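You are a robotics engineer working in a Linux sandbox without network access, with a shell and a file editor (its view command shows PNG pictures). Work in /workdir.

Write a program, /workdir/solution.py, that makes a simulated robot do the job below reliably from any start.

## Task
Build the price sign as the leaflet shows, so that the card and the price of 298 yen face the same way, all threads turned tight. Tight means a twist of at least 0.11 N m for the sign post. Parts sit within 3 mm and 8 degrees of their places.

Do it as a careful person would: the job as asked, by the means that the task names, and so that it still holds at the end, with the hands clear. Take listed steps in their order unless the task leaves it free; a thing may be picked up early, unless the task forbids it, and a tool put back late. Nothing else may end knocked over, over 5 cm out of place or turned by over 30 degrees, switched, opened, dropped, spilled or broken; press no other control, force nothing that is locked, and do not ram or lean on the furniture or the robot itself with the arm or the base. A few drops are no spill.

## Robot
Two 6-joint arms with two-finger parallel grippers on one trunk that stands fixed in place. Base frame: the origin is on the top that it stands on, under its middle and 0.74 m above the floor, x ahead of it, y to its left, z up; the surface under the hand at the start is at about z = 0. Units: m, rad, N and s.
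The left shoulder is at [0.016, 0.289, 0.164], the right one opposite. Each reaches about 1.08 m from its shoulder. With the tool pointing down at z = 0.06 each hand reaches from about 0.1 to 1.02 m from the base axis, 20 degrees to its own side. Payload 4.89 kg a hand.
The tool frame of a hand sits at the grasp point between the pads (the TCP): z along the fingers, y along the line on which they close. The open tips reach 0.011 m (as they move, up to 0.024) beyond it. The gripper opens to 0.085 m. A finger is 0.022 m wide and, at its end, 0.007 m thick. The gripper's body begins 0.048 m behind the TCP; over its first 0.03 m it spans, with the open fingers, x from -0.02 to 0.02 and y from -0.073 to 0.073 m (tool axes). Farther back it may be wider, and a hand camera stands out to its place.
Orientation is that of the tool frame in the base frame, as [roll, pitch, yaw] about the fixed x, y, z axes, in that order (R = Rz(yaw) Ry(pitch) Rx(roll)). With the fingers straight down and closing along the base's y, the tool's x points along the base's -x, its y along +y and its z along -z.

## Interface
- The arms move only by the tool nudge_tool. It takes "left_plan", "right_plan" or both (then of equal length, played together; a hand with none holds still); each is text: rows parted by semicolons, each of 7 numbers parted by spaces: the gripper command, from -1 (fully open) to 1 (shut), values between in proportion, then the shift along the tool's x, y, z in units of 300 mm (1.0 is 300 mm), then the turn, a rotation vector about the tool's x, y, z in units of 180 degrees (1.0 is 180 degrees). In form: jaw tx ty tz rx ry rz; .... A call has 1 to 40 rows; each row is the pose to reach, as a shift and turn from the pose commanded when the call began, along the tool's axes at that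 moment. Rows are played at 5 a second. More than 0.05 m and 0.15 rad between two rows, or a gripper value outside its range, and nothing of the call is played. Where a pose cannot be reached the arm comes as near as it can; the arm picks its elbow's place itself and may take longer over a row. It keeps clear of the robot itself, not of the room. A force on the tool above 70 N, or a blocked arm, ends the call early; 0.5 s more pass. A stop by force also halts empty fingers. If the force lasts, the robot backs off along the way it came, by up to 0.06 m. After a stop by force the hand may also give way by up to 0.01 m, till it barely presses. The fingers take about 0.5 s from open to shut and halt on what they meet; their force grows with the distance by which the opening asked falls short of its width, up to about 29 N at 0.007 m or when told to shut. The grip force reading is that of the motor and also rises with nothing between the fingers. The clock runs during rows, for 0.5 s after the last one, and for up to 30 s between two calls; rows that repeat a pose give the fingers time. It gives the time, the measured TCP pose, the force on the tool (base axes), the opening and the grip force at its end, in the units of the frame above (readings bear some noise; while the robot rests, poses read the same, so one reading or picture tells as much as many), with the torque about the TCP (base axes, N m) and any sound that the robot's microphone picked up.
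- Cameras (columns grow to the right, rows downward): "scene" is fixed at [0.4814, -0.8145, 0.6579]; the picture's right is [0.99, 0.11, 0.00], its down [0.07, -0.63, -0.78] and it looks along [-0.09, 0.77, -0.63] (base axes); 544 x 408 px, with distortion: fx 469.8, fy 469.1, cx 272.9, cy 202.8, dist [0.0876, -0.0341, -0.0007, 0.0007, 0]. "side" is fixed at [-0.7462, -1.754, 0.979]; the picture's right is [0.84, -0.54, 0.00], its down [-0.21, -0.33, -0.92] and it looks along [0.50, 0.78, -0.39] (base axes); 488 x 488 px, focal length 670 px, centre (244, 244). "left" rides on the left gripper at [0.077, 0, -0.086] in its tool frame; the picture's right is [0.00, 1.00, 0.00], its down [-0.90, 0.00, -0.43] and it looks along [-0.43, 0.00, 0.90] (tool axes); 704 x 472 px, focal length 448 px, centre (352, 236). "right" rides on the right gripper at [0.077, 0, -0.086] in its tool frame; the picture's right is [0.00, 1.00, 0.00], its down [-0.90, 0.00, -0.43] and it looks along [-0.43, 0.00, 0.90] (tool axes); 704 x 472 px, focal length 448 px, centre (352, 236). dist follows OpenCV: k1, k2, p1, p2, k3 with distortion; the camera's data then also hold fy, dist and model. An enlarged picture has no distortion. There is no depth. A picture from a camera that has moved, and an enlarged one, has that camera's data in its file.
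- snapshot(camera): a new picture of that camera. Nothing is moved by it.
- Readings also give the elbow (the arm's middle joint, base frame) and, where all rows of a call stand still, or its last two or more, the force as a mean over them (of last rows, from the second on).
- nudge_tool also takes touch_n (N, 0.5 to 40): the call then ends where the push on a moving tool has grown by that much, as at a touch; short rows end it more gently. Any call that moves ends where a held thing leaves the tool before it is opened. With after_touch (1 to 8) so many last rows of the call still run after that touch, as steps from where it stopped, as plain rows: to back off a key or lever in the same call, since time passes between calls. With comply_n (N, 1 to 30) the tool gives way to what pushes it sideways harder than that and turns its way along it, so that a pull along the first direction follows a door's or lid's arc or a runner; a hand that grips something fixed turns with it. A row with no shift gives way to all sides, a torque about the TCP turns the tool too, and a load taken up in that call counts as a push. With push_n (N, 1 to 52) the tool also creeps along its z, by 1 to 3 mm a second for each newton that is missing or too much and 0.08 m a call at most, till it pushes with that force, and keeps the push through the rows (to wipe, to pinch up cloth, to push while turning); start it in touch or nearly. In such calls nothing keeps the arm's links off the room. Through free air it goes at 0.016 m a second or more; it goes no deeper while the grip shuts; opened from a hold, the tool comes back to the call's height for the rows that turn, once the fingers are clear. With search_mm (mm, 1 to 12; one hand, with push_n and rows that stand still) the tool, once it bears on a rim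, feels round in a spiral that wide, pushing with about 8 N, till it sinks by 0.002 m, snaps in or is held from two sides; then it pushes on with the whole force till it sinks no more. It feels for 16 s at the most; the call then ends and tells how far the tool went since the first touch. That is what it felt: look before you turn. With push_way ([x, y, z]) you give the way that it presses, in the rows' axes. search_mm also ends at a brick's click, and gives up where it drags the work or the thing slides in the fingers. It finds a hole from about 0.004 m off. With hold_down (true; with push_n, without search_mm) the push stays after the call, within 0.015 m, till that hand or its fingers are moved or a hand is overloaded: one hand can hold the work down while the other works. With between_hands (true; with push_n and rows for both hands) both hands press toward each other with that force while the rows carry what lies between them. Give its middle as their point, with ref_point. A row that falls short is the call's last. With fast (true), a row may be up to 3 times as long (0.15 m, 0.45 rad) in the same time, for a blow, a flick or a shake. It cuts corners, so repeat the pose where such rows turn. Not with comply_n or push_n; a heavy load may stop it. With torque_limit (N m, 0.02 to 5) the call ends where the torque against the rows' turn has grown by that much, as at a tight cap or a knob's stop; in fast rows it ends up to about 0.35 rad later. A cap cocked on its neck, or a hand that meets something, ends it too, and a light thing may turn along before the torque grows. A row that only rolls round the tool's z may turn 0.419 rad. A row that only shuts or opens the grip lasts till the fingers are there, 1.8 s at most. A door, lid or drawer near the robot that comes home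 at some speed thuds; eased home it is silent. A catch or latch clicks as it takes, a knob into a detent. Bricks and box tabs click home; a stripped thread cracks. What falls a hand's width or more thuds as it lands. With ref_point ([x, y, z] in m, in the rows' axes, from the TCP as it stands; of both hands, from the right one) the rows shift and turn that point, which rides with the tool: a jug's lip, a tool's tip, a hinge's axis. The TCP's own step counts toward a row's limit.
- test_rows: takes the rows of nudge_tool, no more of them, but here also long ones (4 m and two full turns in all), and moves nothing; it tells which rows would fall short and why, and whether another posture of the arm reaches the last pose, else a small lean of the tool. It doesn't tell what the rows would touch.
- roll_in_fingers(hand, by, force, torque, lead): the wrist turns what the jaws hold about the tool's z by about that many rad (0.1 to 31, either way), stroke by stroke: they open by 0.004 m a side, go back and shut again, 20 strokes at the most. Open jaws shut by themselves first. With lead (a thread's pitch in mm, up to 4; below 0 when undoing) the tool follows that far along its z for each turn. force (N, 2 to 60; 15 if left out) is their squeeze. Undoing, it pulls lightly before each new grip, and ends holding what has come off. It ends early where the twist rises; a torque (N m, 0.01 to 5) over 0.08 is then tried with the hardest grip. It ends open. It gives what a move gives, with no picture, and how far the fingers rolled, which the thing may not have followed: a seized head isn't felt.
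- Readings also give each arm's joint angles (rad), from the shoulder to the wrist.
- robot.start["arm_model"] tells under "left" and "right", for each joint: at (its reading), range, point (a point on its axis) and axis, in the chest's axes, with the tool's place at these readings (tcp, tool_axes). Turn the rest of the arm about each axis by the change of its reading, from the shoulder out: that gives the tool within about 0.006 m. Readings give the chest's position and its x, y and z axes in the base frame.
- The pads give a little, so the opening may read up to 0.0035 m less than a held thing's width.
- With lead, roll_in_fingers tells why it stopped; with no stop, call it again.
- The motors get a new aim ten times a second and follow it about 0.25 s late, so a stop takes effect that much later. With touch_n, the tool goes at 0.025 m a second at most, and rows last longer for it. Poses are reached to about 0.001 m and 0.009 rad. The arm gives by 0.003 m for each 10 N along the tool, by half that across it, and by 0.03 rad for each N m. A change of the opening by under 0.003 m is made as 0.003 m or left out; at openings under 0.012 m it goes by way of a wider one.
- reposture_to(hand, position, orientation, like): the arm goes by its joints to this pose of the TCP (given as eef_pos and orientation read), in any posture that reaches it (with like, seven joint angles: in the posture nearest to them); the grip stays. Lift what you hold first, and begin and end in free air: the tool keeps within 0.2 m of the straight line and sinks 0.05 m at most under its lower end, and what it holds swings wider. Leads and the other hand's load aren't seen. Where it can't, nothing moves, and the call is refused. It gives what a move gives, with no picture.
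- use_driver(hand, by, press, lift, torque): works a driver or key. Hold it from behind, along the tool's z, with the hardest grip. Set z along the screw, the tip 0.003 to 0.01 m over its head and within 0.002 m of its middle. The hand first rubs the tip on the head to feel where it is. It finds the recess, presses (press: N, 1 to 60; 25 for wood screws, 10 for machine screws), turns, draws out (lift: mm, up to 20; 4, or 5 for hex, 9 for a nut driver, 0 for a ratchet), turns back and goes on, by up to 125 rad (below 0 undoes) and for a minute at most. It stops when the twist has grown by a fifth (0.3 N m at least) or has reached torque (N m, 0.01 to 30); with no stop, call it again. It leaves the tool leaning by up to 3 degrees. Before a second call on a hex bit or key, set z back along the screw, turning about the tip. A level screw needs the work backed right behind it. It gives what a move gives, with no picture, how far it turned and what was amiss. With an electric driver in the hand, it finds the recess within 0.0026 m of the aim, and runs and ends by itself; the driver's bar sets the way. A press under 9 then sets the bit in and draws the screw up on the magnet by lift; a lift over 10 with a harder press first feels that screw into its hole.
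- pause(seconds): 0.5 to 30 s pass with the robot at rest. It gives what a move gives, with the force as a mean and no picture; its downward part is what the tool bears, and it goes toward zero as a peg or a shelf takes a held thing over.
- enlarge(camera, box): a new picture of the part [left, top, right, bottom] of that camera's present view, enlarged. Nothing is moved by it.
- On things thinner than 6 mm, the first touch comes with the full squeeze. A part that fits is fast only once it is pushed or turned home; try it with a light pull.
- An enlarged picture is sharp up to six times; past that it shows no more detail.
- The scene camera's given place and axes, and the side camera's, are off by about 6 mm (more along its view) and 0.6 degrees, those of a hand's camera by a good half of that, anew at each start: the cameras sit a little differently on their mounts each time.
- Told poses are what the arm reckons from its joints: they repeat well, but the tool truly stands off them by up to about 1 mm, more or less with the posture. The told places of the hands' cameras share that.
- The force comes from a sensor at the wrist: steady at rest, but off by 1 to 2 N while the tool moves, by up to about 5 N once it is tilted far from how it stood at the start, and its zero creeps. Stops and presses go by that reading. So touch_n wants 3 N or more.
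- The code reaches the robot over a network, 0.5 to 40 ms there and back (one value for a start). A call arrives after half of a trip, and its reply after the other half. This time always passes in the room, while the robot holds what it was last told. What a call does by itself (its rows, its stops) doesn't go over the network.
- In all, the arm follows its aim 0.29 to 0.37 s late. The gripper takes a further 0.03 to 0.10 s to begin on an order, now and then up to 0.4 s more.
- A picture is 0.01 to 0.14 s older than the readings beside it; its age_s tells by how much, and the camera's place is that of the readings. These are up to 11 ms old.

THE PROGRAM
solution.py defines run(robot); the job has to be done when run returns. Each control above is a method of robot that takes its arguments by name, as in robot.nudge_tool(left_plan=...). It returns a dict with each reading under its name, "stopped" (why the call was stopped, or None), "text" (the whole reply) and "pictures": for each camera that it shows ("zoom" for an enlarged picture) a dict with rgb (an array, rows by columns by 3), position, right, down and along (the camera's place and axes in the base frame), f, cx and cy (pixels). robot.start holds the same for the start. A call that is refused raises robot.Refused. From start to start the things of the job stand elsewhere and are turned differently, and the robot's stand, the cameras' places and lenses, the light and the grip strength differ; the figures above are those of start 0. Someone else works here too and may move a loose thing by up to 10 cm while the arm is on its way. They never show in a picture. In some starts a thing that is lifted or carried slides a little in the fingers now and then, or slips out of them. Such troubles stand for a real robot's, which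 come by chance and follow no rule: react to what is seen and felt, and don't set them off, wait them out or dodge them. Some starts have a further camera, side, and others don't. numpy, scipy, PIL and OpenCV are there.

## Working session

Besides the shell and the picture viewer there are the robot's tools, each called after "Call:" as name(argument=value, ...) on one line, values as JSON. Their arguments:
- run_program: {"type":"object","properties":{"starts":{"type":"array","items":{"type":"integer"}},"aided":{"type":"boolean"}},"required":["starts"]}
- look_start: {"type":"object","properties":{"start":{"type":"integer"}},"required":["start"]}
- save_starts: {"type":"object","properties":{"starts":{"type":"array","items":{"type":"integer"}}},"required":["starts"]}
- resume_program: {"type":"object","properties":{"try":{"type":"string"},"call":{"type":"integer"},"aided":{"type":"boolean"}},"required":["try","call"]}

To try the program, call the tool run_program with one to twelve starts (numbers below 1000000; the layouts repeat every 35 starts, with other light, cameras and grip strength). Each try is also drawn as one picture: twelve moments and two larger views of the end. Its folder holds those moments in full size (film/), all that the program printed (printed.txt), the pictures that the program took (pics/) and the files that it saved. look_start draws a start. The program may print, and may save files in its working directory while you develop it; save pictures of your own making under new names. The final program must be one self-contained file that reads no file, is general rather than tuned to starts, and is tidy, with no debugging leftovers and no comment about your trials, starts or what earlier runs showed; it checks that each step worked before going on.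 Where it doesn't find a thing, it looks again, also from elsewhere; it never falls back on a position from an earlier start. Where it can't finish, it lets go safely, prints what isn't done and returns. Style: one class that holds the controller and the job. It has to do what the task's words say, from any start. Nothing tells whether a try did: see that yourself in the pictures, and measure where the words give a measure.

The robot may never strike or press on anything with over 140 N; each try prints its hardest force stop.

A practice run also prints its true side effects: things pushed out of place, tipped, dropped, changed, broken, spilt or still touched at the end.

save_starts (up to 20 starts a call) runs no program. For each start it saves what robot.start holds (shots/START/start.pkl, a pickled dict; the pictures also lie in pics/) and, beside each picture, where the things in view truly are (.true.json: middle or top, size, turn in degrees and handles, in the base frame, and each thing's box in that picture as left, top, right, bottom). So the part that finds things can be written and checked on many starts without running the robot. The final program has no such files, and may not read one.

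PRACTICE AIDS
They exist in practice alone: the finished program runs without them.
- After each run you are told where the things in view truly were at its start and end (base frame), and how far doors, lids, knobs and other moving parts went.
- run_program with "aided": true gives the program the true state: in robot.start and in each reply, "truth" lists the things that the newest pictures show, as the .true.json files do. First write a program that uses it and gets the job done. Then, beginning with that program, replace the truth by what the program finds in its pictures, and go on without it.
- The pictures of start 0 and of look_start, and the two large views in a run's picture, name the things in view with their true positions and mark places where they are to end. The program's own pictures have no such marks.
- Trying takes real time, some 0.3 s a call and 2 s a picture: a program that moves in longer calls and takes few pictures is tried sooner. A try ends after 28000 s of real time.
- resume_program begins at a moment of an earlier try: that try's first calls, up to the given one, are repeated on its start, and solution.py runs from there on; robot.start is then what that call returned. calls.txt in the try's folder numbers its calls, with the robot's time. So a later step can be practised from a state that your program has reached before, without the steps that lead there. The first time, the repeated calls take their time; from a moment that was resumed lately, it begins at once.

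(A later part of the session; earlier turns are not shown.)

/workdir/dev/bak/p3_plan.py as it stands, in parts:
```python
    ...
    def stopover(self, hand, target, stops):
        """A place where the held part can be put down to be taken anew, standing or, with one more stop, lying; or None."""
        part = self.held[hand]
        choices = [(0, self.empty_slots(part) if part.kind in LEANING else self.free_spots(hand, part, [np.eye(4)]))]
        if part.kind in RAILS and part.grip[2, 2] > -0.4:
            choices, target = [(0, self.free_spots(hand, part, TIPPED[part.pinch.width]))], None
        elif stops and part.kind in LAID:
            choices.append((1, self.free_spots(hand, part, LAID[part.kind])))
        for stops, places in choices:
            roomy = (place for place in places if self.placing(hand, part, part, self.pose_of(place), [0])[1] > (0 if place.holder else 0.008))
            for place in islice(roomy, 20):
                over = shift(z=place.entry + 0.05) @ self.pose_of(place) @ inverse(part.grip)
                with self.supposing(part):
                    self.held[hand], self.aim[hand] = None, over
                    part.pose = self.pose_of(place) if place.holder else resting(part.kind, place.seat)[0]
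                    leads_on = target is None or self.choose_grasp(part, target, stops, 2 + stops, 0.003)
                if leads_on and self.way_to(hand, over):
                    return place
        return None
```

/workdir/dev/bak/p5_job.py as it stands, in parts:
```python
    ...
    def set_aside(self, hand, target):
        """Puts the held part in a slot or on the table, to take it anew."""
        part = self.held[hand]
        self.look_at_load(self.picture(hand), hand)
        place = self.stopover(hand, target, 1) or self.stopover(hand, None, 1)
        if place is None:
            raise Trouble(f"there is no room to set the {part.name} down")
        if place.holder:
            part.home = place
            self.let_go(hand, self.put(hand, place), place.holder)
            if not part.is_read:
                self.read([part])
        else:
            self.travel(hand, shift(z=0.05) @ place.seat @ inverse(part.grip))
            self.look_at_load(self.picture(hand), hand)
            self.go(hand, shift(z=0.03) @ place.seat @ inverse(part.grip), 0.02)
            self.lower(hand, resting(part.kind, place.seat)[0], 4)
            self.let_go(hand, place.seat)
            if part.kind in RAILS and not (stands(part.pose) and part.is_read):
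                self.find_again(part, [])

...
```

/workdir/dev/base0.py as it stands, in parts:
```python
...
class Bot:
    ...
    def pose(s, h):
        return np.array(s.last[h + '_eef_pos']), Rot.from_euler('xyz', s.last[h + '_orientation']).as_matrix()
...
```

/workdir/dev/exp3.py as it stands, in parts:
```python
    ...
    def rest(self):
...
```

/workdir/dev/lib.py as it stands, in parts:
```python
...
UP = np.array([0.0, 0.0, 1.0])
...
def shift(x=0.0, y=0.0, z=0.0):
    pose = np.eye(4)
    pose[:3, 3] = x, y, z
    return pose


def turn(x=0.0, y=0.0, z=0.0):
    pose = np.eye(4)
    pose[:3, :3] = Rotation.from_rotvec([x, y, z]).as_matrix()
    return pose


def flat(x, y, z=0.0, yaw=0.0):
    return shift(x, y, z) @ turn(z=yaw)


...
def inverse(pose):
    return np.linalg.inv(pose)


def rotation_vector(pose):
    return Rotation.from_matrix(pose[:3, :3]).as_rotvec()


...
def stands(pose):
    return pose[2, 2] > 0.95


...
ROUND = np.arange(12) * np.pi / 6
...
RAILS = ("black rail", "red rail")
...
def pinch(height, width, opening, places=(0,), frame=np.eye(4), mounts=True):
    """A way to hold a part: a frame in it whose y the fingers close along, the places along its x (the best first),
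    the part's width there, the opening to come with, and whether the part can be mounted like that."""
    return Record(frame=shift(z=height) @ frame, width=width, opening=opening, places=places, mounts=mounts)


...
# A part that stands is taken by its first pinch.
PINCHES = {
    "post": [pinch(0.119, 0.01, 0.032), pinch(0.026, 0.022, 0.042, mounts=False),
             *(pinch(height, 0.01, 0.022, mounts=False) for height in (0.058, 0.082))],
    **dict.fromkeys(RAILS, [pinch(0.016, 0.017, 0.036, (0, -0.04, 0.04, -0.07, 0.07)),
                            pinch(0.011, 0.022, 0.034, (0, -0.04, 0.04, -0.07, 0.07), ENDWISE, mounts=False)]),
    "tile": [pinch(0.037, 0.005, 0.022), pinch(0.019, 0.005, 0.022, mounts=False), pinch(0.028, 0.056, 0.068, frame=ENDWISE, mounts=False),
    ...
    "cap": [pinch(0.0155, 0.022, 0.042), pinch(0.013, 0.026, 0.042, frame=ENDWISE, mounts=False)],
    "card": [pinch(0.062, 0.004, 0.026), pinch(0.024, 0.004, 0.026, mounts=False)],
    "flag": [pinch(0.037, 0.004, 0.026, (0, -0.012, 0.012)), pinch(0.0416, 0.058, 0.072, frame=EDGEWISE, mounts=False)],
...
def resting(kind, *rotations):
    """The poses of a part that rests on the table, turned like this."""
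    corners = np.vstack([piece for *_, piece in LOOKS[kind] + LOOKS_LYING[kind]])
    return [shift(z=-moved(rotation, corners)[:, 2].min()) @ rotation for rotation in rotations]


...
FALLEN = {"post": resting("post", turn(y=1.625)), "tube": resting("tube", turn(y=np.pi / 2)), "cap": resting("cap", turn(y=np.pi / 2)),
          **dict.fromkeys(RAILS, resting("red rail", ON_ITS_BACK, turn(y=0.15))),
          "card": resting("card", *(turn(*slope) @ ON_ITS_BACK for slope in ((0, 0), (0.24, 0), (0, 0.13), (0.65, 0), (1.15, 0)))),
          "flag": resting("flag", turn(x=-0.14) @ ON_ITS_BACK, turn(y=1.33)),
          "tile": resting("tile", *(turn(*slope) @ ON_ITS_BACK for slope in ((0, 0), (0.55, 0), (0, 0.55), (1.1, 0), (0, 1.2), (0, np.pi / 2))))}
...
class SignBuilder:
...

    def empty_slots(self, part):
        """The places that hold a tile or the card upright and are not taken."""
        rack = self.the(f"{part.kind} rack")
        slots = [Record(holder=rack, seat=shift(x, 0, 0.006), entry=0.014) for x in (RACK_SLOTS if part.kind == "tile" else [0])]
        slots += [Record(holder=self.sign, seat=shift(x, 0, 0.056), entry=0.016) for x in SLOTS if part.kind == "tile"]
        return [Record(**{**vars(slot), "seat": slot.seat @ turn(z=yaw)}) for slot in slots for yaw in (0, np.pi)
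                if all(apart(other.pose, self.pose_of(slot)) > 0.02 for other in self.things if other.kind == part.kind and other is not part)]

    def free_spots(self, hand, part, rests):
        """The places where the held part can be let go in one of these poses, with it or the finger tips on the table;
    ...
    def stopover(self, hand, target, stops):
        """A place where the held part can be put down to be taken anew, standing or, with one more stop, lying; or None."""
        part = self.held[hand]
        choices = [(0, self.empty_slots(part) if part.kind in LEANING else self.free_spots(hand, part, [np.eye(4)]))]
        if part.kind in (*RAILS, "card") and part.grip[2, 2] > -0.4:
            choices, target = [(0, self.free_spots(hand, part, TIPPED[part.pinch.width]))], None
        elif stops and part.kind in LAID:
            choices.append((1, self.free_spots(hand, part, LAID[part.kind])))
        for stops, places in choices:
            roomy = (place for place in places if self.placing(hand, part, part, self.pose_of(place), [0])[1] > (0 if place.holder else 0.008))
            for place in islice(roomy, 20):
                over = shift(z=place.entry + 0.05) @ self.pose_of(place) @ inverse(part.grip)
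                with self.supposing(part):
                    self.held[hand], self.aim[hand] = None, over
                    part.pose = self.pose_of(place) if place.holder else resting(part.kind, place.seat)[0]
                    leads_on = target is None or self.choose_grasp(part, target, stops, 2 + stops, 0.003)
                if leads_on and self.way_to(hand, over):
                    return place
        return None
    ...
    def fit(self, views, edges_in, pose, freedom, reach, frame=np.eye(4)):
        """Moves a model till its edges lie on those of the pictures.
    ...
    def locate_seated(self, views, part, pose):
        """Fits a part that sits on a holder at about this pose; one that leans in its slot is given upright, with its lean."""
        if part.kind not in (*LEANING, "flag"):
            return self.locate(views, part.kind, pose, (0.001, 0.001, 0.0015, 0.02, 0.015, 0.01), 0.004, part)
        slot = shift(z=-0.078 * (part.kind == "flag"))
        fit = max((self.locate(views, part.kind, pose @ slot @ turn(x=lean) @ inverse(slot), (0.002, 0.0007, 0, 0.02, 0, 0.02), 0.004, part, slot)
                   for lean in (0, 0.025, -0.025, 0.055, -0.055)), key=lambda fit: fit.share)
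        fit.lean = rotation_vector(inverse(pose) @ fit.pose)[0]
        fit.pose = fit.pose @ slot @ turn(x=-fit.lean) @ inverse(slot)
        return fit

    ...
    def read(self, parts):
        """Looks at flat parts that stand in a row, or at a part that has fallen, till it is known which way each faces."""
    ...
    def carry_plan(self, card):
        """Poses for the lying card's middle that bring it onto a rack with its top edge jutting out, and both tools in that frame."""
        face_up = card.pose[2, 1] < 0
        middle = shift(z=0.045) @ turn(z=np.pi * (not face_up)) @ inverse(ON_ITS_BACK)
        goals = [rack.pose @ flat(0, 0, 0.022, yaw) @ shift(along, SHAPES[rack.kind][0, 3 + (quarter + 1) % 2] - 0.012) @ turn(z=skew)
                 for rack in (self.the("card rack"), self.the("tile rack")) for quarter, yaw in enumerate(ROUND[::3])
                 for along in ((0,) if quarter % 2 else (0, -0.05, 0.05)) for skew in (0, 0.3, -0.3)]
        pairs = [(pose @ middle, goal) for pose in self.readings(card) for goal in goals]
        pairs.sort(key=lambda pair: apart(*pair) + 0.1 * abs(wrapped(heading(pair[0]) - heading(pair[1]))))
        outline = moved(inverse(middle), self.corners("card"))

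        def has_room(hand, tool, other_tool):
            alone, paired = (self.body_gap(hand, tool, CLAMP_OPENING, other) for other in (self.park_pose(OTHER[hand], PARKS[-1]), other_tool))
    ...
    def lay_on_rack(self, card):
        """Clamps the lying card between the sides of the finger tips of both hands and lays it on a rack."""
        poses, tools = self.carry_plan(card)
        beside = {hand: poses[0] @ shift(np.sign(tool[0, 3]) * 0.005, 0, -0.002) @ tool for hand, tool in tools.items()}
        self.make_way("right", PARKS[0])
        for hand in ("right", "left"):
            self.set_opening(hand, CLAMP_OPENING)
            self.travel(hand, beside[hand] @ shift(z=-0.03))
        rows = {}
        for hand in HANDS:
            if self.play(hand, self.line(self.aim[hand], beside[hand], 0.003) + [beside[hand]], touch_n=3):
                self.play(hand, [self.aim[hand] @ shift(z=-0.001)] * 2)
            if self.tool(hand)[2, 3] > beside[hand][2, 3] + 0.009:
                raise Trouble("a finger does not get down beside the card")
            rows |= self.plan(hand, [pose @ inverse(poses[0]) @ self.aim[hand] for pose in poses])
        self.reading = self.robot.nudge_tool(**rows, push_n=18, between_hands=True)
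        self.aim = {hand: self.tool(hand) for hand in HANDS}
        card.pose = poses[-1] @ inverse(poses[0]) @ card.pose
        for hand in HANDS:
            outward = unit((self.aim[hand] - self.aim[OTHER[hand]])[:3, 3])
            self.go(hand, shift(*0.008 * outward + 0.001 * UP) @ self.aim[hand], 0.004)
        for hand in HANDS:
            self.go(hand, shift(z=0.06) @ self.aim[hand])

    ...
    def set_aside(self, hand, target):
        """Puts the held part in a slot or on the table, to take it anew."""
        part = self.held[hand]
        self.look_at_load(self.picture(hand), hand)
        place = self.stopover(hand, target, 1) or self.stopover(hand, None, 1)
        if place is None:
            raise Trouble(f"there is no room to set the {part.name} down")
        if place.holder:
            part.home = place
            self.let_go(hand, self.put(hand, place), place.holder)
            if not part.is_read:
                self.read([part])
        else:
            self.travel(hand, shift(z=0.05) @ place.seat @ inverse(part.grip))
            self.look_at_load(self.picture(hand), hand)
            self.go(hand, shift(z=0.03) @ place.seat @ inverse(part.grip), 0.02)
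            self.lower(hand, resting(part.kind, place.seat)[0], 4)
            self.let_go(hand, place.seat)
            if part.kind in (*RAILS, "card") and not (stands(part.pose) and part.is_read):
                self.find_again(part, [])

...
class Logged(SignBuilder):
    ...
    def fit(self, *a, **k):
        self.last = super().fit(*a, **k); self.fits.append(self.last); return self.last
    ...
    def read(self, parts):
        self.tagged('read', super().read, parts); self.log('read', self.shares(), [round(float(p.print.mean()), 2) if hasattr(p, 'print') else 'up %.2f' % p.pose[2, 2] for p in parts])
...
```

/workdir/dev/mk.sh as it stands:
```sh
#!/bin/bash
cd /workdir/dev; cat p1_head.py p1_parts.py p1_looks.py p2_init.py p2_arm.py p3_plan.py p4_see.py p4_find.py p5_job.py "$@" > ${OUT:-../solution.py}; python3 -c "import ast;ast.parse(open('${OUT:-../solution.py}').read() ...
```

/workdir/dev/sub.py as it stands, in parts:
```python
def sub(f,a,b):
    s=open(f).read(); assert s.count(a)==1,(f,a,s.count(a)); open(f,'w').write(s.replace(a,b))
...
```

```bash
cd /workdir/dev; cat p1_looks.py; cat x_log.py x_card.py x_drop.py
```

```text
# What the cameras see of each thing: convex pieces, each with the tint that sets it off and whether it belongs to
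# the thing's outline or is a mark on its surface.
def block(length, width, bottom, top, x=0.0):
    return np.unique(list(product((x - length / 2, x + length / 2), (-width / 2, width / 2), (bottom, top))), axis=0)


def rounded(length, width, height, radius):
    """A block with all its edges rounded."""
    insets = radius * (1 - np.cos(np.radians([0, 45, 90])))
    return np.vstack([block(length - 2 * a, width - 2 * a, b, height - b) for a, b in zip(insets, insets[::-1])])


def rings(*sizes, x=0.0):
    """Points on level circles, each given by its diameter and height."""
    angles = np.arange(28) * np.pi / 14
    return np.vstack([np.c_[x + diameter / 2 * np.cos(angles), diameter / 2 * np.sin(angles), np.full(28, z)] for diameter, z in sizes])


def sheet(left, right, front, back):
    """A patch on the leaflet's slope."""
    return np.array([(x, y, 0.002 + 1.428 * y) for x in (left, right) for y in (front, back)])


def body(tint, *pieces):
    return [(tint, True, piece) for piece in pieces]


def marks(tint, *pieces):
    return [(tint, False, piece) for piece in pieces]


RAIL_BODY = [block(0.21, 0.017, 0, 0.022), *(rings((0.025, 0), (0.025, 0.022), x=x) for x in STUDS)]
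STAR = [np.array([(0.03 * np.cos(angle), y, 0.0416 + 0.024 * np.sin(angle)) for angle in ROUND[first::3] + np.pi / 12
                  for y in (-0.002, 0.002)]) for first in range(3)]
LOOKS = {
    "foot": body("dark", rounded(0.26, 0.09, 0.01, 0.003)) + marks("bright", *(rings((0.0062, 0.021), x=x) for x in STUDS)),
    "post": marks("bright", rings((0.022, 0.04)), rings((0.0066, 0.151))),
    "black rail": body("dark", *RAIL_BODY) + marks("dim", *(block(0.038, 0.0054, 0.022, 0.022, x) for x in SLOTS)),
    "red rail": body("red", *RAIL_BODY) + marks("dim", block(0.172, 0.005, 0.022, 0.022)),
    "tile": body("yellow", block(0.036, 0.005, 0, 0.056)) + marks("any", block(0.036, 0.005, 0.056, 0.056)),
    "tube": marks("shiny", rings((0.022, 0.052))) + marks("dark", rings((0.0126, 0.052))) + body("any", rings((0.022, 0), (0.022, 0.052))),
    "cap": body("red", rings((0.022, 0), (0.022, 0.019), (0.017, 0.0235), (0.006, 0.026))),
    "card": marks("bright", block(0.17, 0.004, 0.09, 0.09)) + body("shiny", block(0.17, 0.004, 0, 0.09)),
    "flag": body("orange", block(0.04, 0.0184, 0, 0.016), *STAR),
    "peg block": body("wood", rounded(0.15, 0.06, 0.012, 0.0015)),
    "tile rack": body("wood", block(0.26, 0.044, 0, 0.02)) + marks("dim", *(block(0.038, 0.0056, 0.02, 0.02, x) for x in RACK_SLOTS)),
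    "card rack": body("wood", block(0.2, 0.06, 0, 0.02)),
    "leaflet": marks("ink", sheet(0.059, 0.193, 0.012, 0.036)) + marks("bright", sheet(-0.21, 0.21, 0, 0.184)),
}
LOOKS_LYING = {**LOOKS, "card": body("shiny", block(0.17, 0.004, 0, 0.09)), "tube": body("bright", rings((0.022, 0), (0.022, 0.052))),
               "post": body("bright", rings((0.022, 0), (0.022, 0.04)), rings((0.01, 0.04), (0.01, 0.151)))}
BODY = {kind: pieces[0][0] for kind, pieces in LOOKS.items() if pieces[0][1]}


def looks(kind, pose):
    return (LOOKS if stands(pose) else LOOKS_LYING)[kind]


def resting(kind, *rotations):
    """The poses of a part that rests on the table, turned like this."""
    corners = np.vstack([piece for *_, piece in LOOKS[kind] + LOOKS_LYING[kind]])
    return [shift(z=-moved(rotation, corners)[:, 2].min()) @ rotation for rotation in rotations]


# How a part may come to rest when it falls over; it can be laid down in the first of these poses.
ON_ITS_BACK = turn(x=-np.pi / 2)
FALLEN = {"post": resting("post", turn(y=1.625)), "tube": resting("tube", turn(y=np.pi / 2)), "cap": resting("cap", turn(y=np.pi / 2)),
          **dict.fromkeys(RAILS, resting("red rail", ON_ITS_BACK, turn(y=0.15))),
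          "card": resting("card", *(turn(*slope) @ ON_ITS_BACK for slope in ((0, 0), (0.24, 0), (0, 0.13), (0.65, 0), (1.15, 0)))),
          "flag": resting("flag", turn(x=-0.14) @ ON_ITS_BACK, turn(y=1.33)),
          "tile": resting("tile", *(turn(*slope) @ ON_ITS_BACK for slope in ((0, 0), (0.55, 0), (0, 0.55), (1.1, 0), (0, 1.2), (0, np.pi / 2))))}
# A tile or the card that drops into a slot askew stands on a corner and bears on the slot's end.
COCKED = {kind: [shift(side * corner) @ turn(y=side * angle) @ shift(-side * half) for side in (1, -1) for corner, angle in ways]
          for kind, half, ways in (("tile", 0.018, [(0.0185 * np.cos(2 * angle), angle) for angle in np.radians([10, 21, 33, 45, 57, 68])]),
                                   ("card", 0.085, [(x, np.arctan(0.014 / (x + 0.086))) for x in np.arange(0.002, 0.08, 0.011)]))}
LAID = {kind: [rests[0] @ turn(z=yaw) for yaw in (0, np.pi)] for kind, rests in FALLEN.items()}
# By the width that it is held across: how a fallen rail, or the card that is upside down, has to lean when it is let go,
# to tip on by a quarter turn.
TIPPED = {width: [shift(z=0.02) @ rest for rest in resting(kind, *(turn(x=angle) for angle in np.radians(angles)))]
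          for kind, width, angles in (("red rail", 0.022, (38, -38)), ("red rail", 0.017, (123, -123)), ("card", 0.004, (-122,)))}
FAINT = 0.03
# The least and the most redness, yellowness and brightness (the table's is 1) of each tint.
COLOURS = {"red": ((0.27, -0.1, 0.2), (1, 0.13, 1.1)), "orange": ((0.22, 0.14, 0.2), (1, 0.6, 1.1)),
           "yellow": ((-0.05, 0.26, 0.4), (0.15, 1, 2)), "wood": ((0.045, 0.075, 0.55), (0.16, 0.25, 1.5)),
           "dark": ((-0.06, -0.08, 0), (0.05, 0.04, 0.62)), "ink": ((-0.06, -0.08, 0), (1, 0.08, 0.62)),
           **dict.fromkeys(("bright", "shiny"), ((-0.05, -0.1, 1.16), (0.07, 0.08, 9)))}
# What stands on the table and how many of it, in the order in which it is looked for.
STOCK = {"foot": 1, "tile rack": 1, "card rack": 1, "peg block": 1, "red rail": 1, "black rail": 1, "leaflet": 1,
         "post": 2, "flag": 1, "cap": 2, "tube": 2}
TABLE = (-0.2, -0.7), (0.72, 0.68)
FAR_SIDE = (0.25, -0.7), TABLE[1]
CELL = 0.002
# Where the right hand's camera first looks down from (x, y, yaw), and the parts of its picture that show the fingers.
SURVEY = (0.24, -0.02, 0.4), (0.42, -0.05, 0), (0.4, -0.4, 0), (0.27, -0.34, 0)
FINGER_WINDOWS = (0, 295, 264, 472), (440, 295, 704, 472)
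SURE = 0.55
# Points on the printed part of a face, in rows from the top.
PRINTS = {kind: np.stack(np.meshgrid(np.linspace(-half, half, 25), -front, np.linspace(top, bottom, 33), indexing="ij"), -1)[:, 0].swapaxes(0, 1)
          for kind, (half, front, top, bottom) in {"tile": (0.016, 0.0026, 0.054, 0.017), "card": (0.08, 0.0035, 0.085, 0.025)}.items()}
# Points on a rail's top, in rows along its slots.
PRINTS.update(dict.fromkeys(RAILS, np.array([[(slot + x, y, 0.022) for slot in SLOTS for x in np.linspace(-0.014, 0.014, 8)]
                                             for y in np.linspace(-0.006, 0.006, 13)])))
MARKS = "2", "5", "8", "9", "yen"
GLYPHS = np.array([[[sign == "#" for sign in glyph] for glyph in row.split()] for row in """\
    ...#####...  .#########.  ...#####...  ...#####...  ...........
    .#########.  .#########.  .#########.  ..########.  ...........
    .##########  .####......  ##########.  .##########  ...........
    #####..####  .###.......  ####...####  .####..####  ...........
    #####..####  .########..  ####..#####  #####..####  ###########
    .#....#####  .#########.  .#########.  #####..####  ##..###..##
    ......####.  .####.#####  .########..  .##########  ##...#...##
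    .....####..  .......####  ##########.  .##########  ##...#...##
    ....#####..  .......####  ####...####  ...########  ###########
    ..#####....  ####...####  ####..#####  .......####  ###########
    ..####.....  #####..####  ####..#####  .####..####  ##.......##
    .##########  ###########  ##########.  .####.#####  ##.......##
    ###########  .#########.  .#########.  .#########.  ##......###
    ###########  ..#######..  ..#######..  ..#######..  ##.....####""".splitlines()], float).swapaxes(0, 1)

# A finger as boxes (length, distance from the pad's face, width, back and front end behind the tip) ...
FINGER = [(0.0235, -0.0004, 0.008, 0.04, -0.0008), (0.022, 0.002, 0.02, 0.08, 0.01), (0.042, 0.002, 0.07, 0.1, 0.039)]
# ... and the edges that the camera sees of it when it is fully open (mm).
FINGER_EDGES = [("dark", (10.16, 43.8, 9.05), (10.16, 48.1, 9.05)),
                ("dark", (-6, 42.6, 11.25), (6, 42.6, 11.25)),
                ("dark", (-10.97, 42.633, -22.75), (-10.97, 42.606, 5.25)),
                ("dark", (10.97, 49.175, 6.25), (10.97, 49.18, 0.25)),
                ("bright", (10.97, 49.184, -3.75), (10.97, 49.204, -23.75)),
                ("bright", (10.97, 48.64, -26.14), (10.97, 45.14, -26.14))]


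import pickle, traceback, time
NAMES = {'sign foot': 'foot', 'sign post': 'post', 'black price rail': 'black rail', 'red card rail': 'red rail', 'two tile': 'tile 2', 'nine tile': 'tile 9', 'eight tile': 'tile 8', 'five tile': 'tile 5',
         'yen tile': 'tile yen', 'spacer tube': 'tube', 'red end cap': 'cap', 'croquette card': 'card', 'orange offer flag': 'flag', 'peg block': 'peg block', 'tile rack': 'tile rack', 'card rack': 'card rack', 'price sign leaflet': 'leaflet'}
def true_thing(t):
    name = NAMES.get(t['name'])
    if name is None: return None
    pose = flat(*t['centre'][:2], t['foot_top_z'][0], np.radians(t['yaw']))
    if name == 'leaflet': pose = pose @ shift(y=-0.0965)
    return Record(name=name, kind='tile' if name.startswith('tile ') and name != 'tile rack' else name, pose=pose, seat=None, holder=None, grip=None, tilt=t['tilt'], centre=np.array(t['centre']))
def mm(v): return '[' + ' '.join('%.1f' % (a * 1000) for a in np.ravel(v)) + ']'
class Spy:
    def __init__(s, robot): s.r = robot; s.start = robot.start; s.truth = []; s.n = 0; s.Refused = robot.Refused
    def __getattr__(s, name):
        def call(**k):
            out = getattr(s.r, name)(**k); s.n += 1
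            if name in ('snapshot', 'enlarge'): s.truth = out.get('truth') or []
            s.last = out
            return out
        return call
class Logged(SignBuilder):
    def __init__(self, robot):
        super().__init__(Spy(robot)); self.n = 0; self.logf = open('log.txt', 'w'); self.tag = 'survey'
    def log(self, *a): print('%.0f c%d v%d' % (self.reading['clock'], self.robot.n, self.n - 1), *a, file=self.logf, flush=True)
    def true(self, kind, pose): return min([t for t in map(true_thing, self.robot.truth) if t and t.kind == kind], key=lambda t: np.linalg.norm((t.pose - pose)[:3, 3]), default=None)
    def err(self, kind, pose):
        t = self.true(kind, pose)
        return '' if t is None else 'true-est %s tilt %s' % (mm(pose[:3, :3].T @ (t.centre - moved(pose, [0, 0, self.corners(kind)[:, 2].max() / 2]))), t.tilt)
    def picture(self, hand, window=None):
        v = super().picture(hand, window); name = 'v%03d_%s' % (self.n, self.tag.replace(' ', '')); self.n += 1
        cv2.imwrite(name + '.png', v.rgb[:, :, ::-1].astype(np.uint8))
        strip = lambda t: {k: (vars(x) if k == 'pinch' and x else getattr(x, 'name', 1) if isinstance(x, Record) else x) for k, x in vars(t).items() if k != 'first'}
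        pickle.dump(dict(hand=hand, tool=v.tool, f=v.f, cx=v.centre[0] + .5, cy=v.centre[1] + .5, opening=self.opening(hand), other_opening=self.opening(OTHER[hand]), aims={h: self.tool(h) for h in HANDS},
            things=[strip(t) for t in self.things], held=self.held[self.busy] and strip(self.held[self.busy]), busy=self.busy, truth=self.robot.truth, mounts=self.mounts, greys=self.greys), open(name + '.pkl', 'wb'))
        return v
    def tagged(self, tag, f, *a):
        old, self.tag = self.tag, tag
        try: return f(*a)
        finally: self.tag = old
    def fit(self, *a, **k):
        self.last = super().fit(*a, **k); self.fits.append(self.last); return self.last
    fits = []
    def shares(self):
        s = ' '.join('%.2f/%d' % (f.share, f.count) for f in self.fits[-3:]); self.fits = []; return s
    def search(self, views, kind, *a):
        out = super().search(views, kind, *a); self.shares()
        not self.sign and (not out or out[0].share < 0.75 - 0.25 * (kind == 'leaflet')) and self.log('  search', kind, len(views), [('%.2f/%.2f' % (f.score, f.share), f.pose[:2, 3].round(3).tolist()) for f in out[:2]]); return out
    def read(self, parts):
        self.tagged('read', super().read, parts); self.log('read', self.shares(), [round(float(p.print.mean()), 2) if hasattr(p, 'print') else 'up %.2f' % p.pose[2, 2] for p in parts])
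    def seek(self, thing, places=()):
        self.log('SEEK', thing.name); was = thing.pose
        self.tagged(thing.name + '_seek', super().seek, thing, places); self.shares()
        self.log('SOUGHT', thing.name, was[:3, 3].round(3), '->', thing.pose[:3, 3].round(3), 'up %.2f' % thing.pose[2, 2], 'on', thing.holder and thing.holder.name, self.err(thing.kind, thing.pose))
    def sightings(self, views, thing, *a):
        t = time.process_time(); out = list(super().sightings(views, thing, *a)); self.fits = []
        self.log('  sight', len(views), '%.0fs' % (time.process_time() - t), [('%.2f/%d' % (f.rating, f.count), f.pose[:3, 3].round(3).tolist(), round(f.pose[2, 2], 2)) for f in sorted(out, key=lambda f: -f.rating * (f.count > 25))[:1]]); return out
    def straighten(self, h, tool):
        self.tagged('straight', super().straighten, h, tool); self.log('  STRAIGHT', self.shares(), self.err('card', self.the('card').pose))
    def look_at_part(self, h, part):
        was = part.pose; self.fits = []; ok = self.tagged(part.name + '_look', super().look_at_part, h, part)
        self.log('  look', 'ok' if ok else 'NOTSEEN', self.shares(), mm((inverse(was) @ part.pose)[:2, 3]), self.err(part.kind, part.pose)); return ok
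    def take(self, part, target): return self.tagged(part.name + '_first', super().take, part, target)
    def put(self, h, place): return self.tagged(self.held[h].name + '_held', super().put, h, place)
    def find_load(self, view, h):
        part = self.held[h]; f = super().find_load(view, h); c = inverse(part.grip) @ f.grip; self.fits = []
        self.log('  load' if view.hand == h else '  side', '%.2f/%d' % (f.share, f.count), mm(c[[0, 2], 3]), '%.1fdeg' % np.degrees(rotation_vector(c)[1]), self.err(part.kind, self.tool(h) @ f.grip)); return f
    def second_look(self, h, place, final):
        n = self.n; self.tagged(self.held[h].name + '_side', super().second_look, h, place, final)
        if n == self.n: self.log('  NO SIDE VIEW')
    def feel_in(self, h):
        t = self.tool(h); super().feel_in(h); self.log('  FELT', mm((self.tool(h) - t)[:3, 3]), str(self.reading['stopped'])[29:90])
    def insert(self, h, goal, entry):
        ok = super().insert(h, goal, entry)
        if not ok: self.log('  INSERT FAILED')
        return ok
    def confirm(self, views, holder):
        was = holder.pose; ok = super().confirm(views, holder); f = self.last; self.fits = []
        self.log('  confirm', holder.name, 'ok' if ok else 'NO', '%.2f/%d w%.2f' % (f.share, f.count, f.worst), 'doubt', mm(f.doubt[:2]), mm((inverse(was) @ f.pose)[:2, 3]), self.err(holder.kind, f.pose)); return ok
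    def seek_holder(self, holder, views):
        self.log('SEEKHOLDER', holder.name); self.tagged('holder', super().seek_holder, holder, views)
    def choose_grasp(self, part, goal, stops, tries, least):
        way = super().choose_grasp(part, goal, stops, tries, least)
        way and tries > 3 and self.log('grasp', part.name, way.hand, 'tilt %.0f' % np.degrees(np.arccos(-way.grip[2, 2].clip(-1, 1))), 'w%.0f lean %.0f' % (way.pinch.width * 1000, np.degrees(np.arccos(-way.tool[2, 2].clip(-1, 1)))), 'gap %.3f' % way.gap, 'direct' if way.direct else 'ASIDE'); return way
    def play(self, hand, poses, **options):
        stopped = super().play(hand, poses, **options)
        if stopped and 'as much as was asked' not in stopped and 'search_mm' not in options: self.log('  STOP', stopped[:110])
        sound = {k: v for k, v in self.reading.items() if 'sound' in k or 'heard' in k or 'mic' in k}
        if sound: self.log('  SOUND', sound)
        return stopped
    def lower(self, h, goal, force):
        left = super().lower(h, goal, force); self.log('  lowered', force, 'left %.1f' % (left * 1000), '' if self.reading['stopped'] else 'NOSTOP'); return left
    def mean_twist(self, h, post, count):
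        t = super().mean_twist(h, post, count); self.tw.append(t); return t
    def tighten(self, post):
        self.tw = []
        try: self.tagged('tight', super().tighten, post)
        finally: self.log('  tight', self.busy, ' '.join('%.2f' % (t - self.tw[0]) for t in self.tw[1:][-6:]))
    def locate_with_load(self, *a):
        f = super().locate_with_load(*a)
        if self.tag == 'tight': self.log('  footcheck %.2f/%d' % (f.share, f.count), mm((inverse(a[1].pose) @ f.pose)[:2, 3]))
        return f
    def run_down(self, h):
        z = self.tool(h)[2, 3]; super().run_down(h); self.log('  rundown', mm(self.tool(h)[2, 3] - z), self.reading['stopped'][:60])
    def check_seat(self, h, part):
        self.fits = []
        try: self.tagged(part.name + '_after', super().check_seat, h, part)
        finally: f = self.last; self.log('  SEAT', part.name, self.shares(), mm((inverse(part.pose) @ f.pose)[:3, 3]), self.err(part.kind, part.pose))
    def put_down(self, h): self.log('  PUTDOWN'); super().put_down(h)
def run(robot):
    b = Logged(robot); show = print
    globals()['print'] = lambda *a, **k: show(*a, **k) if k else b.log('TROUBLE' if 'is built' not in a[0] else 'BUILT', *a)
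    try: b.build(); b.log('DONE cpu %.0f' % time.process_time())
    except Exception:
        b.log('FAIL', traceback.format_exc().splitlines()[-1], [l.split(', in ')[-1] + l.split('line')[1].split(',')[0] for l in traceback.format_exc().splitlines() if ', in ' in l])
        robot.pause(seconds=1); b.tag = 'fail'; b.picture(b.busy)
class Finished(Exception): pass
class Cards(Logged):
    left = 0; first = 7
    def put(self, hand, place):
        if place.holder is not self.sign: return super().put(hand, place)
        self.log('RECOVERED', self.err(self.held[hand].kind, self.held[hand].pose))
        if not self.left:
            self.set_aside(hand, None); raise Finished
        self.left -= 1; self.armed = True
        return super().put(hand, place)
    def state(self, tag):
        self.log('  ' + tag, ' '.join('%s %s F%s o%.1f' % (h[0], mm(self.tool(h)[:3, 3]), self.force(h).round(0).tolist(), self.opening(h) * 1000) for h in HANDS))
    def scoop(self, card):
        self.log('SCOOP', card.pose[:3, 3].round(3), card.pose[2, :3].round(2), 'read', card.is_read)
        hand = self.tagged('scoop', super().scoop, card); self.state('scooped'); self.picture(hand); self.log('  held', self.err('card', card.pose)); return hand
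    def carry_plan(self, card):
        t = time.process_time()
        try: out = super().carry_plan(card)
        finally: self.log('  carryplan %.0fs' % (time.process_time() - t))
        return out
    def lay_on_rack(self, card):
        self.log('LAY'); inner = self.robot.r; outer = self
        def nudge(**k):
            both = 'left_plan' in k and 'right_plan' in k
            if both: outer.state('before')
            out = inner.nudge_tool(**k); outer.robot.n += 1
            if both:
                outer.reading = out; outer.state('after'); outer.log('  text', str(out['stopped'])[:200])
                s = inner.snapshot(camera='scene'); outer.robot.truth = s.get('truth') or []
                cv2.imwrite('lay%03d.png' % outer.n, s['pictures']['scene']['rgb'][:, :, ::-1].astype(np.uint8)); t = outer.true('card', card.pose); t and outer.log('  true card', t.centre.round(3), t.tilt)
            return out
        self.robot.nudge_tool = nudge
        try: self.tagged('lay', super().lay_on_rack, card)
        finally: del self.robot.nudge_tool
        self.log('  laid', moved(card.pose, [0, 0, 0.045]).round(3))
    def build(self):
        self.survey(); self.todo = []; self.left = 2
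        try: self.mount(*STEPS[-2])
        except Finished: pass
        except self.mishaps as m: self.log('TROUBLE gave up', m); self.free_hands()
        for hand in HANDS: self.park(hand)
Logged = Cards
class Dropper(Logged):
    todo = (); armed = False; first = 2
    def survey(self):
        super().survey(); seed = int(self.things[1].pose[0, 3] * 1e6); self.rng = np.random.default_rng(seed)
        self.todo = [str(self.rng.choice(x)) for x in (['post', 'post', 'black rail'], ['tile 2', 'tile 9'], ['tile 8', 'tile yen'], ['tube', 'red rail', 'tube'], ['cap', 'flag', 'flag'])]
    def take(self, part, target):
        out = super().take(part, target)
        if part.name in self.todo: self.todo.remove(part.name); self.armed = True
        return out
    def travel(self, hand, goal):
        if not (self.armed and self.held[hand]): return super().travel(hand, goal)
        self.armed = False; poses = self.way_to(hand, goal); k = int(self.rng.integers(min(self.first, len(poses) - 3), min(14, len(poses) - 2))); part = self.held[hand]
        back = inverse(self.aim[hand]); self.set_opening(hand, part.pinch.width + 0.01)
        rows = [[1.0 if i < k else self.jaw[hand], *(back @ p)[:3, 3] / 0.3, *rotation_vector(back @ p) / np.pi] for i, p in enumerate(poses[:k + 2])]
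        reply = self.robot.nudge_tool(**{hand + '_plan': '; '.join(' '.join('%.6f' % v for v in r) for r in rows)})
        self.aim[hand] = poses[k + 1]; self.keep_reading(hand, reply); self.play(hand, [self.aim[hand]] * 2)
        raise Trouble('DROPPED row %d from %.2f' % (k, part.pose[2, 3]))
Logged = Dropper
```

```bash
cd /workdir/dev; cat mkstate.py x_state.py x_diag.py sub.py; cat lg3.sh; ls ../runs | tail -12; tail -15 ../runs/035_start209/log.txt; cat t31.py | head -40
```

```text
import sys,glob,pickle,base64,re
out={}
for a in sys.argv[1:]:
    run,n=a.split(':'); p=pickle.load(open(glob.glob('/workdir/runs/%s/v%03d_*.pkl'%(run,int(n)))[0],'rb'))
    t=[int(l.split()[0]) for l in open('/workdir/runs/%s/log.txt'%run) if l.split()[2]=='v'+n][0]
    calls=[l.split() for l in open('/workdir/runs/%s/calls.txt'%run)]
    c=min((c for c in calls if c[-1] in('snapshot','enlarge')),key=lambda c:abs(float(c[1])-t)); print(a,'call',c)
    out[float(c[1])]=base64.b64encode(pickle.dumps({k:p[k] for k in ('mounts','greys','things','busy')})).decode()
open('x_blob.py','w').write('STATES = %r\n'%out)
import base64
class Resumed(Logged):
    def restore(self):
        p = pickle.loads(base64.b64decode(STATES[min(STATES, key=lambda t: abs(t - self.reading['clock']))])); self.mounts, self.greys = p['mounts'], p['greys']
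        self.things = [Record(**t) for t in p['things']]
        for t in self.things:
            t.pinch = Record(**t.pinch) if getattr(t, 'pinch', None) else None
            t.holder = next((x for x in self.things if x.name == t.holder), None) if t.holder else None
            t.home = None
        self.sign, self.headroom, self.busy = self.things[0], 0.12, p['busy']; self.rng = np.random.default_rng(1)
        self.the('card').home = Record(holder=self.the('card rack'), seat=shift(z=0.006), entry=0.014)
        self.jaw = {h: float(np.clip(1 - 2 * self.opening(h) / FULL_OPENING, -1, 1)) for h in HANDS}
    def spy(self, what, hand):
        r = self.robot.r; s = r.snapshot(camera=hand); self.k = getattr(self, 'k', 0) + 1
        cv2.imwrite('s%02d.png' % self.k, s['pictures'][hand]['rgb'][:, :, ::-1].astype(np.uint8))
        self.robot.truth = s.get('truth') or []; t = self.true('card', self.the('card').pose); tool = self.tool(hand); o = self.opening(hand)
        tips = moved(tool, [(0, y, self.tip_reach(o)) for y in (-o / 2, o / 2)])
        self.log('  SPY', self.k, what, 'tips', mm(tips), 'F', self.force(hand).round(0), t and mm(t.centre), t and t.tilt)
class Diag(Resumed):
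    def build(self):
        self.restore(); card = self.the('card'); card.pinch = PINCHES['card'][0]
        self.lay_on_rack(card); self.picture(self.go_and_look(moved(card.pose, self.corners('card'))))
Logged = Diag
def sub(f,a,b):
    s=open(f).read(); assert s.count(a)==1,(f,a,s.count(a)); open(f,'w').write(s.replace(a,b))
def cut(f,a,b,new):
    s=open(f).read(); i=s.index(a); j=s.index(b,i+1) if b else len(s); open(f,'w').write(s[:i]+new+s[j:])
#!/bin/bash
for d in /workdir/runs/$1*; do echo "== $(basename $d)"; grep -E "TROUBLE|FAIL|SOUGHT|true card|scooped|RECOVERED|STOP|after l|PUTDOWN" $d/log.txt | cut -d' ' -f3- | sed -E 's/\[[^]]*\] ->/->/; s/true-est/te/; s/ on None//; s/TROUBLE card:/!/; s/SOUGHT card//; s/ o[0-9.]+//g; s/\.0,/,/g; s/\.0\]/]/g; s/(scooped|RECOVERED).*/\1/; s/  +/ /g' | cut -c1-${W:-120} | uniq -f1 | head -${N:-16}; done
032_start210
032_start211
033_start204
033_start207
033_start208
033_start209
033_start210
033_start211
034_start209
035_start209
036_start204
037_start207
251 c8 v-1   SPY 5 rows 5/2 tips [445.7 407.2 13.9 438.6 406.5 26.0] F [ 0. -3.  4.] [419.0 406.0 24.0] 92
251 c8 v-1   SPY 6 before tips [445.7 407.2 13.9 438.6 406.5 26.0] F [ 0. -3.  4.] [419.0 406.0 24.0] 92
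253 c9 v-1   SPY 7 rows 5/8 tips [435.5 406.4 49.1 432.8 406.2 53.7] F [-1. -3.  3.] [412.0 406.0 42.0] 116
254 c10 v-1   SPY 8 rows 10/8 tips [435.7 406.4 56.7 433.6 406.2 60.1] F [-0. -3. -2.] [415.0 406.0 46.0] 122
254 c10 v-1   SPY 9 before tips [435.7 406.4 56.7 433.6 406.2 60.1] F [-0. -3. -2.] [415.0 406.0 46.0] 122
257 c12 v-1   scooped l [453.9 408.8 111.8] F[-0.0, -3.0, -3.0] o4.0 r [320.5 -749.0 419.2] F[-0.0, 0.0, -0.0] o84.8
257 c13 v0   held true-est [-0.9 0.5 1.2] tilt 122
257 c13 v0   SPY 10 end tips [434.9 407.0 97.4 432.8 406.8 100.8] F [-0. -3. -3.] [414.0 406.0 86.0] 122
263 c16 v2   confirm card rack NO 0.50/62 w0.00 doubt [2.0 0.1] [0.0 -0.1] true-est [-0.6 0.3 0.0] tilt 0
267 c19 v3   confirm card rack ok 0.88/166 w0.75 doubt [0.2 0.1] [-0.3 0.1] 
271 c21 v4   confirm card rack NO 0.50/62 w0.00 doubt [2.0 0.1] [0.0 -0.3] true-est [-0.3 0.4 0.0] tilt 0
280 c26 v5   side 0.68/204 [-2.2 1.2] 0.0deg true-est [0.8 0.4 0.3] tilt 180
295 c32 v5   lowered 5 left -0.1 
314 c38 v7 read 0.95/186 0.97/182 [0.27]
314 c38 v7 DONE cpu 7
from off import *
class Plan(Run):
    def at(s,n):
        v=super().at(n); s.aim=dict(v.p['aims']); s.jaw=dict.fromkeys(HANDS,0.); s.busy=v.p['busy']; s.misses=[]; s.headroom=0.12
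        for t in s.things: t.home=None
        return v
    def opening(s,h): return 0.04
    def target(s,name): st=next(x for x in STEPS if x[0]==name); return Record(holder=s.sign,seat=shift(st[1],0,st[2]),entry=st[3])
def desc(w): return w and '%s w%.0f h%.0f tilt %.0f lean %.0f gap %.3f %s'%(w.hand,w.pinch.width*1e3,w.pinch.frame[2,3]*1e3,np.degrees(np.arccos(-w.grip[2,2].clip(-1,1))),np.degrees(np.arccos(-w.tool[2,2].clip(-1,1))),w.gap,'direct' if w.direct else '')
if __name__=='__main__':
    r=Plan('026_start16'); r.at(65); p=r.get('tile yen'); T=r.target('tile yen'); print(p.pose[:3,2],p.pose[:3,3])
    ways=list(islice(r.rated_grasps(p,r.pose_of(T)),16)); print(len(r.grasps(p)),len(ways))
    for w in ways[:16:2]:
        with r.supposing(p):
            h=w.hand; r.suppose_parked(h,w.park); r.held[h],r.aim[h]=p,shift(z=0.03)@w.tool; p.grip,p.pinch=w.grip,w.pinch
            spots=list(islice(r.free_spots(h,p,[FALLEN['tile'][0]@turn(z=y) for y in (0,np.pi)]),200)); roomy=[x for x in spots if r.placing(h,p,p,x.seat,[0])[1]>0.008]
            print(desc(w),len(spots),len(roomy),max([r.placing(h,p,p,x.seat,[0])[1] for x in spots[:40]],default=0))
```

```bash
cd /workdir/dev; mkdir -p bak/c7; cp p*.py bak/c7/; python3 - <<'E'
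from sub import *
sub('p1_parts.py' if 'PINCHES = ' in open('p1_parts.py').read() else 'p1_head.py',
 '''    "card": [pinch(0.062, 0.004, 0.026), pinch(0.024, 0.004, 0.026, mounts=False)],''',
 '''    "card": [pinch(0.062, 0.004, 0.026), *(pinch(height, 0.004, 0.032, (0, -0.06, 0.06), mounts=False) for height in (0.025, 0.065))],''')
sub('p1_looks.py','''LAID = {kind: [rests[0] @ turn(z=yaw) for yaw in (0, np.pi)] for kind, rests in FALLEN.items()}
# By the width that it is held across: how a fallen rail, or the card that is upside down, has to lean when it is let go,
# to tip on by a quarter turn.
TIPPED = {width: [shift(z=0.02) @ rest for rest in resting(kind, *(turn(x=angle) for angle in np.radians(angles)))]
          for kind, width, angles in (("red rail", 0.022, (38, -38)), ("red rail", 0.017, (123, -123)), ("card", 0.004, (-122,)))}
''','''# The card on each of its four edges, in a slot's frame.
ON_EDGE = resting("card", *(turn(y=angle) @ shift(z=-0.045) for angle in ROUND[::3]))
# How a part is put down on its way from upside down to upright.
LAID = {**{kind: [rests[0] @ turn(z=yaw) for yaw in (0, np.pi)] for kind, rests in FALLEN.items()}, "card": ON_EDGE[1::2]}
# By the width that it is held across: how a fallen rail has to lean when it is let go, to tip on by a quarter turn.
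TIPPED = {width: [shift(z=0.02) @ rest for rest in resting("red rail", turn(x=angle), turn(x=-angle))]
          for width, angle in ((0.022, np.radians(38)), (0.017, np.radians(123)))}
''')
sub('p1_looks.py','# How a part may come to rest when it falls over; it can be laid down in the first of these poses.','# How a part may come to rest when it falls over, the plainest pose first.')
sub('p3_plan.py','''        if part.kind in (*RAILS, "card") and part.grip[2, 2] > -0.4:
            choices, target = [(0, self.free_spots(hand, part, TIPPED[part.pinch.width]))], None
        elif stops and part.kind in LAID:
''','''        if part.kind in RAILS and part.grip[2, 2] > -0.4:
            choices, target = [(0, self.free_spots(hand, part, TIPPED[part.pinch.width]))], None
        elif stops and part.kind == "card":
            choices.append((1, self.empty_slots(part, LAID["card"])))
        elif stops:
''')
sub('p3_plan.py','''    def empty_slots(self, part):
        """The places that hold a tile or the card upright and are not taken."""''','''    def empty_slots(self, part, rests=(np.eye(4),)):
        """The places that hold a tile or the card, upright or in these poses, and are not taken."""''')
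sub('p3_plan.py','''"seat": slot.seat @ turn(z=yaw)}) for slot in slots for yaw in (0, np.pi)
''','''"seat": slot.seat @ turn(z=yaw) @ rest}) for slot in slots for yaw in (0, np.pi) for rest in rests
''')
sub('p4_see.py','''        slot = shift(z=-0.078 * (part.kind == "flag"))
''','''        slot = shift(z=-0.078 * (part.kind == "flag"))
        if part.kind == "card":
            slot = inverse(max(ON_EDGE, key=lambda rest: rest[2, :3] @ pose[2, :3]))
''')
sub('p4_see.py','fit.lean = rotation_vector(inverse(pose) @ fit.pose)[0]','fit.lean = rotation_vector(inverse(pose @ slot) @ fit.pose @ slot)[0]')
sub('p5_job.py','''            if part.kind in (*RAILS, "card") and not (stands(part.pose) and part.is_read):''','''            if part.kind in RAILS and not (stands(part.pose) and part.is_read):''')
sub('p5_job.py','rack.pose @ flat(0, 0, 0.022, yaw)','rack.pose @ flat(0, 0, 0.023, yaw)')
sub('p5_job.py','shift(*0.008 * outward + 0.001 * UP)','shift(*0.008 * outward + 0.002 * UP)')
E
OUT=lib.py ./mk.sh x_log.py; python3 -c "
from lib import *
print(sorted(LAID), sorted(PINCHES)); print(np.round(ON_EDGE,3))"; cat ../runs/035_start209/calls.txt | tail -5; ls ../runs/035_start209 | head -40; cat off.py
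```

```text
['black rail', 'cap', 'card', 'flag', 'post', 'red rail', 'tile', 'tube'] ['black rail', 'cap', 'card', 'flag', 'post', 'red rail', 'tile', 'tube']
[[[ 1.     0.     0.     0.   ]
  [ 0.     1.     0.     0.   ]
  [ 0.     0.     1.     0.   ]
  [ 0.     0.     0.     1.   ]]

 [[ 0.     0.     1.    -0.045]
  [ 0.     1.     0.     0.   ]
  [-1.     0.     0.     0.085]
  [ 0.     0.     0.     1.   ]]

 [[-1.     0.     0.    -0.   ]
  [ 0.     1.     0.     0.   ]
  [-0.     0.    -1.     0.09 ]
  [ 0.     0.     0.     1.   ]]

 [[-0.     0.    -1.     0.045]
  [ 0.     1.     0.     0.   ]
  [ 1.     0.    -0.     0.085]
  [ 0.     0.     0.     1.   ]]]
117 298.3 s nudge_tool
118 303.8 s nudge_tool
119 303.8 s enlarge
120 314.1 s nudge_tool
121 314.1 s enlarge
calls.txt
film
film.png
log.txt
pics
printed.txt
s01.png
s02.png
s03.png
s04.png
s05.png
s06.png
s07.png
s08.png
s09.png
s10.png
solution.py
v000_survey.pkl
v000_survey.png
v001_survey.pkl
v001_survey.png
v002_card_held.pkl
v002_card_held.png
v003_card_held.pkl
v003_card_held.png
v004_card_held.pkl
v004_card_held.png
v005_card_side.pkl
v005_card_side.png
v006_read.pkl
v006_read.png
v007_read.pkl
v007_read.png
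"""Offline harness: rebuilds views from saved pictures."""
import sys,pickle,glob,time; sys.path[:0]=['/workdir/dev']
from lib import *
from mont import montage
np.set_printoptions(precision=2,suppress=True,linewidth=220)
RUNS=sorted(glob.glob('/workdir/runs/013_*'))+[d for d in sorted(glob.glob('/workdir/runs/016_*')) if not d.endswith('start1')]
class Off(SignBuilder):
    def __init__(s,d,cal=True):
        s.d=d; s.mounts=dict.fromkeys(HANDS,CAMERA); s.greys=dict.fromkeys(HANDS,np.full(3,140.)); s.things=[]; s.held=dict.fromkeys(HANDS); s.sign=None
        s.files=[f for f in sorted(glob.glob(d+'/v*.pkl')) if 'hand' in pickle.load(open(f,'rb'))]
        if cal:
            import os
            if cal!='new' and os.path.exists(d+'/cal.pk'): s.mounts,s.greys=pickle.load(open(d+'/cal.pk','rb')); return
            vs=[s.load(f) for f in s.files if 'survey' in f or 'fing' in f]
            s.cal={h:s.calibrate(h,[v for v in vs if v.hand==h]) for h in HANDS}
            pickle.dump((s.mounts,s.greys),open(d+'/cal.pk','wb'))
    def tool(s,h): return s.p['tool'] if h==s.p['hand'] else s.p['aims'][h]
    def opening(s,h): return s.p['opening'] if h==s.p['hand'] else s.p.get('other_opening',0.085)
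    def load(s,f):
        s.p=p=pickle.load(open(f,'rb')); p['rgb']=cv2.imread(f[:-4]+'.png')[:,:,::-1]
        h=p['hand']; v=s.view_from(h,p['tool'],p['aims'][OTHER[h]],p['opening']); v.rgb=p['rgb'].astype(np.float32); v.f=p['f']; v.centre=np.array([p['cx'],p['cy']])-0.5; v.p=p; v.name=f.split('/')[-1][:-4]; v.truth=[t for t in map(true_thing,p['truth'] or []) if t]; return v
    def views(s,pat): return [s.load(f) for f in s.files if pat in f.split('/')[-1]]
    def draw(s,v,kind,pose,things=(),im=None,col=(0,255,0),k=2):
        if im is None: im=cv2.resize(v.rgb[:,:,::-1].astype(np.uint8),None,fx=k,fy=k,interpolation=cv2.INTER_CUBIC)
        for tint,pts,ways in s.edges(v,kind,pose,list(things)):
            for u in s.project(v,moved(pose,pts)): cv2.circle(im,tuple(int(a) for a in ((u+0.5)*k-0.5)*16),16,col,-1,cv2.LINE_AA,4)
        return im
class Run(Off):
    """State as the program had it at a saved picture."""
    def __init__(s,d): super().__init__(d if '/' in d else '/workdir/runs/'+d,cal=False)
    def at(s,n):
        v=s.load([f for f in s.files if '/v%03d_'%n in f][0]); p=v.p; s.mounts,s.greys=p['mounts'],p['greys']
        s.things=[Record(**t) for t in p['things']]
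        for t in s.things:
            t.is_read=True; t.home=None
            t.pinch=Record(**t.pinch) if getattr(t,'pinch',None) else PINCHES.get(t.kind,[None])[0]
            t.holder=next((x for x in s.things if x.name==t.holder),None) if t.holder else None
        s.held=dict.fromkeys(HANDS); s.part=None
        if p['held']: s.part=s.held[p['busy']]=min([t for t in s.things if t.name==p['held']['name']],key=lambda t:np.abs(t.pose-p['held']['pose']).sum())
        s.sign=s.things[0] if s.things else None; return v
    def get(s,name): return [t for t in s.things if t.name==name][0]
    def show(s,v,things,k=1,box=None,poses={}):
        im=None
        for t in things: im=s.draw(v,t.kind,poses.get(t.name,t.pose),[x for x in s.things if x is not t],im,k=k)
        if im is None: im=cv2.resize(v.rgb[:,:,::-1].astype(np.uint8),None,fx=k,fy=k)
        cv2.putText(im,v.name,(4,16),0,0.55,(255,0,255),1); return im
```

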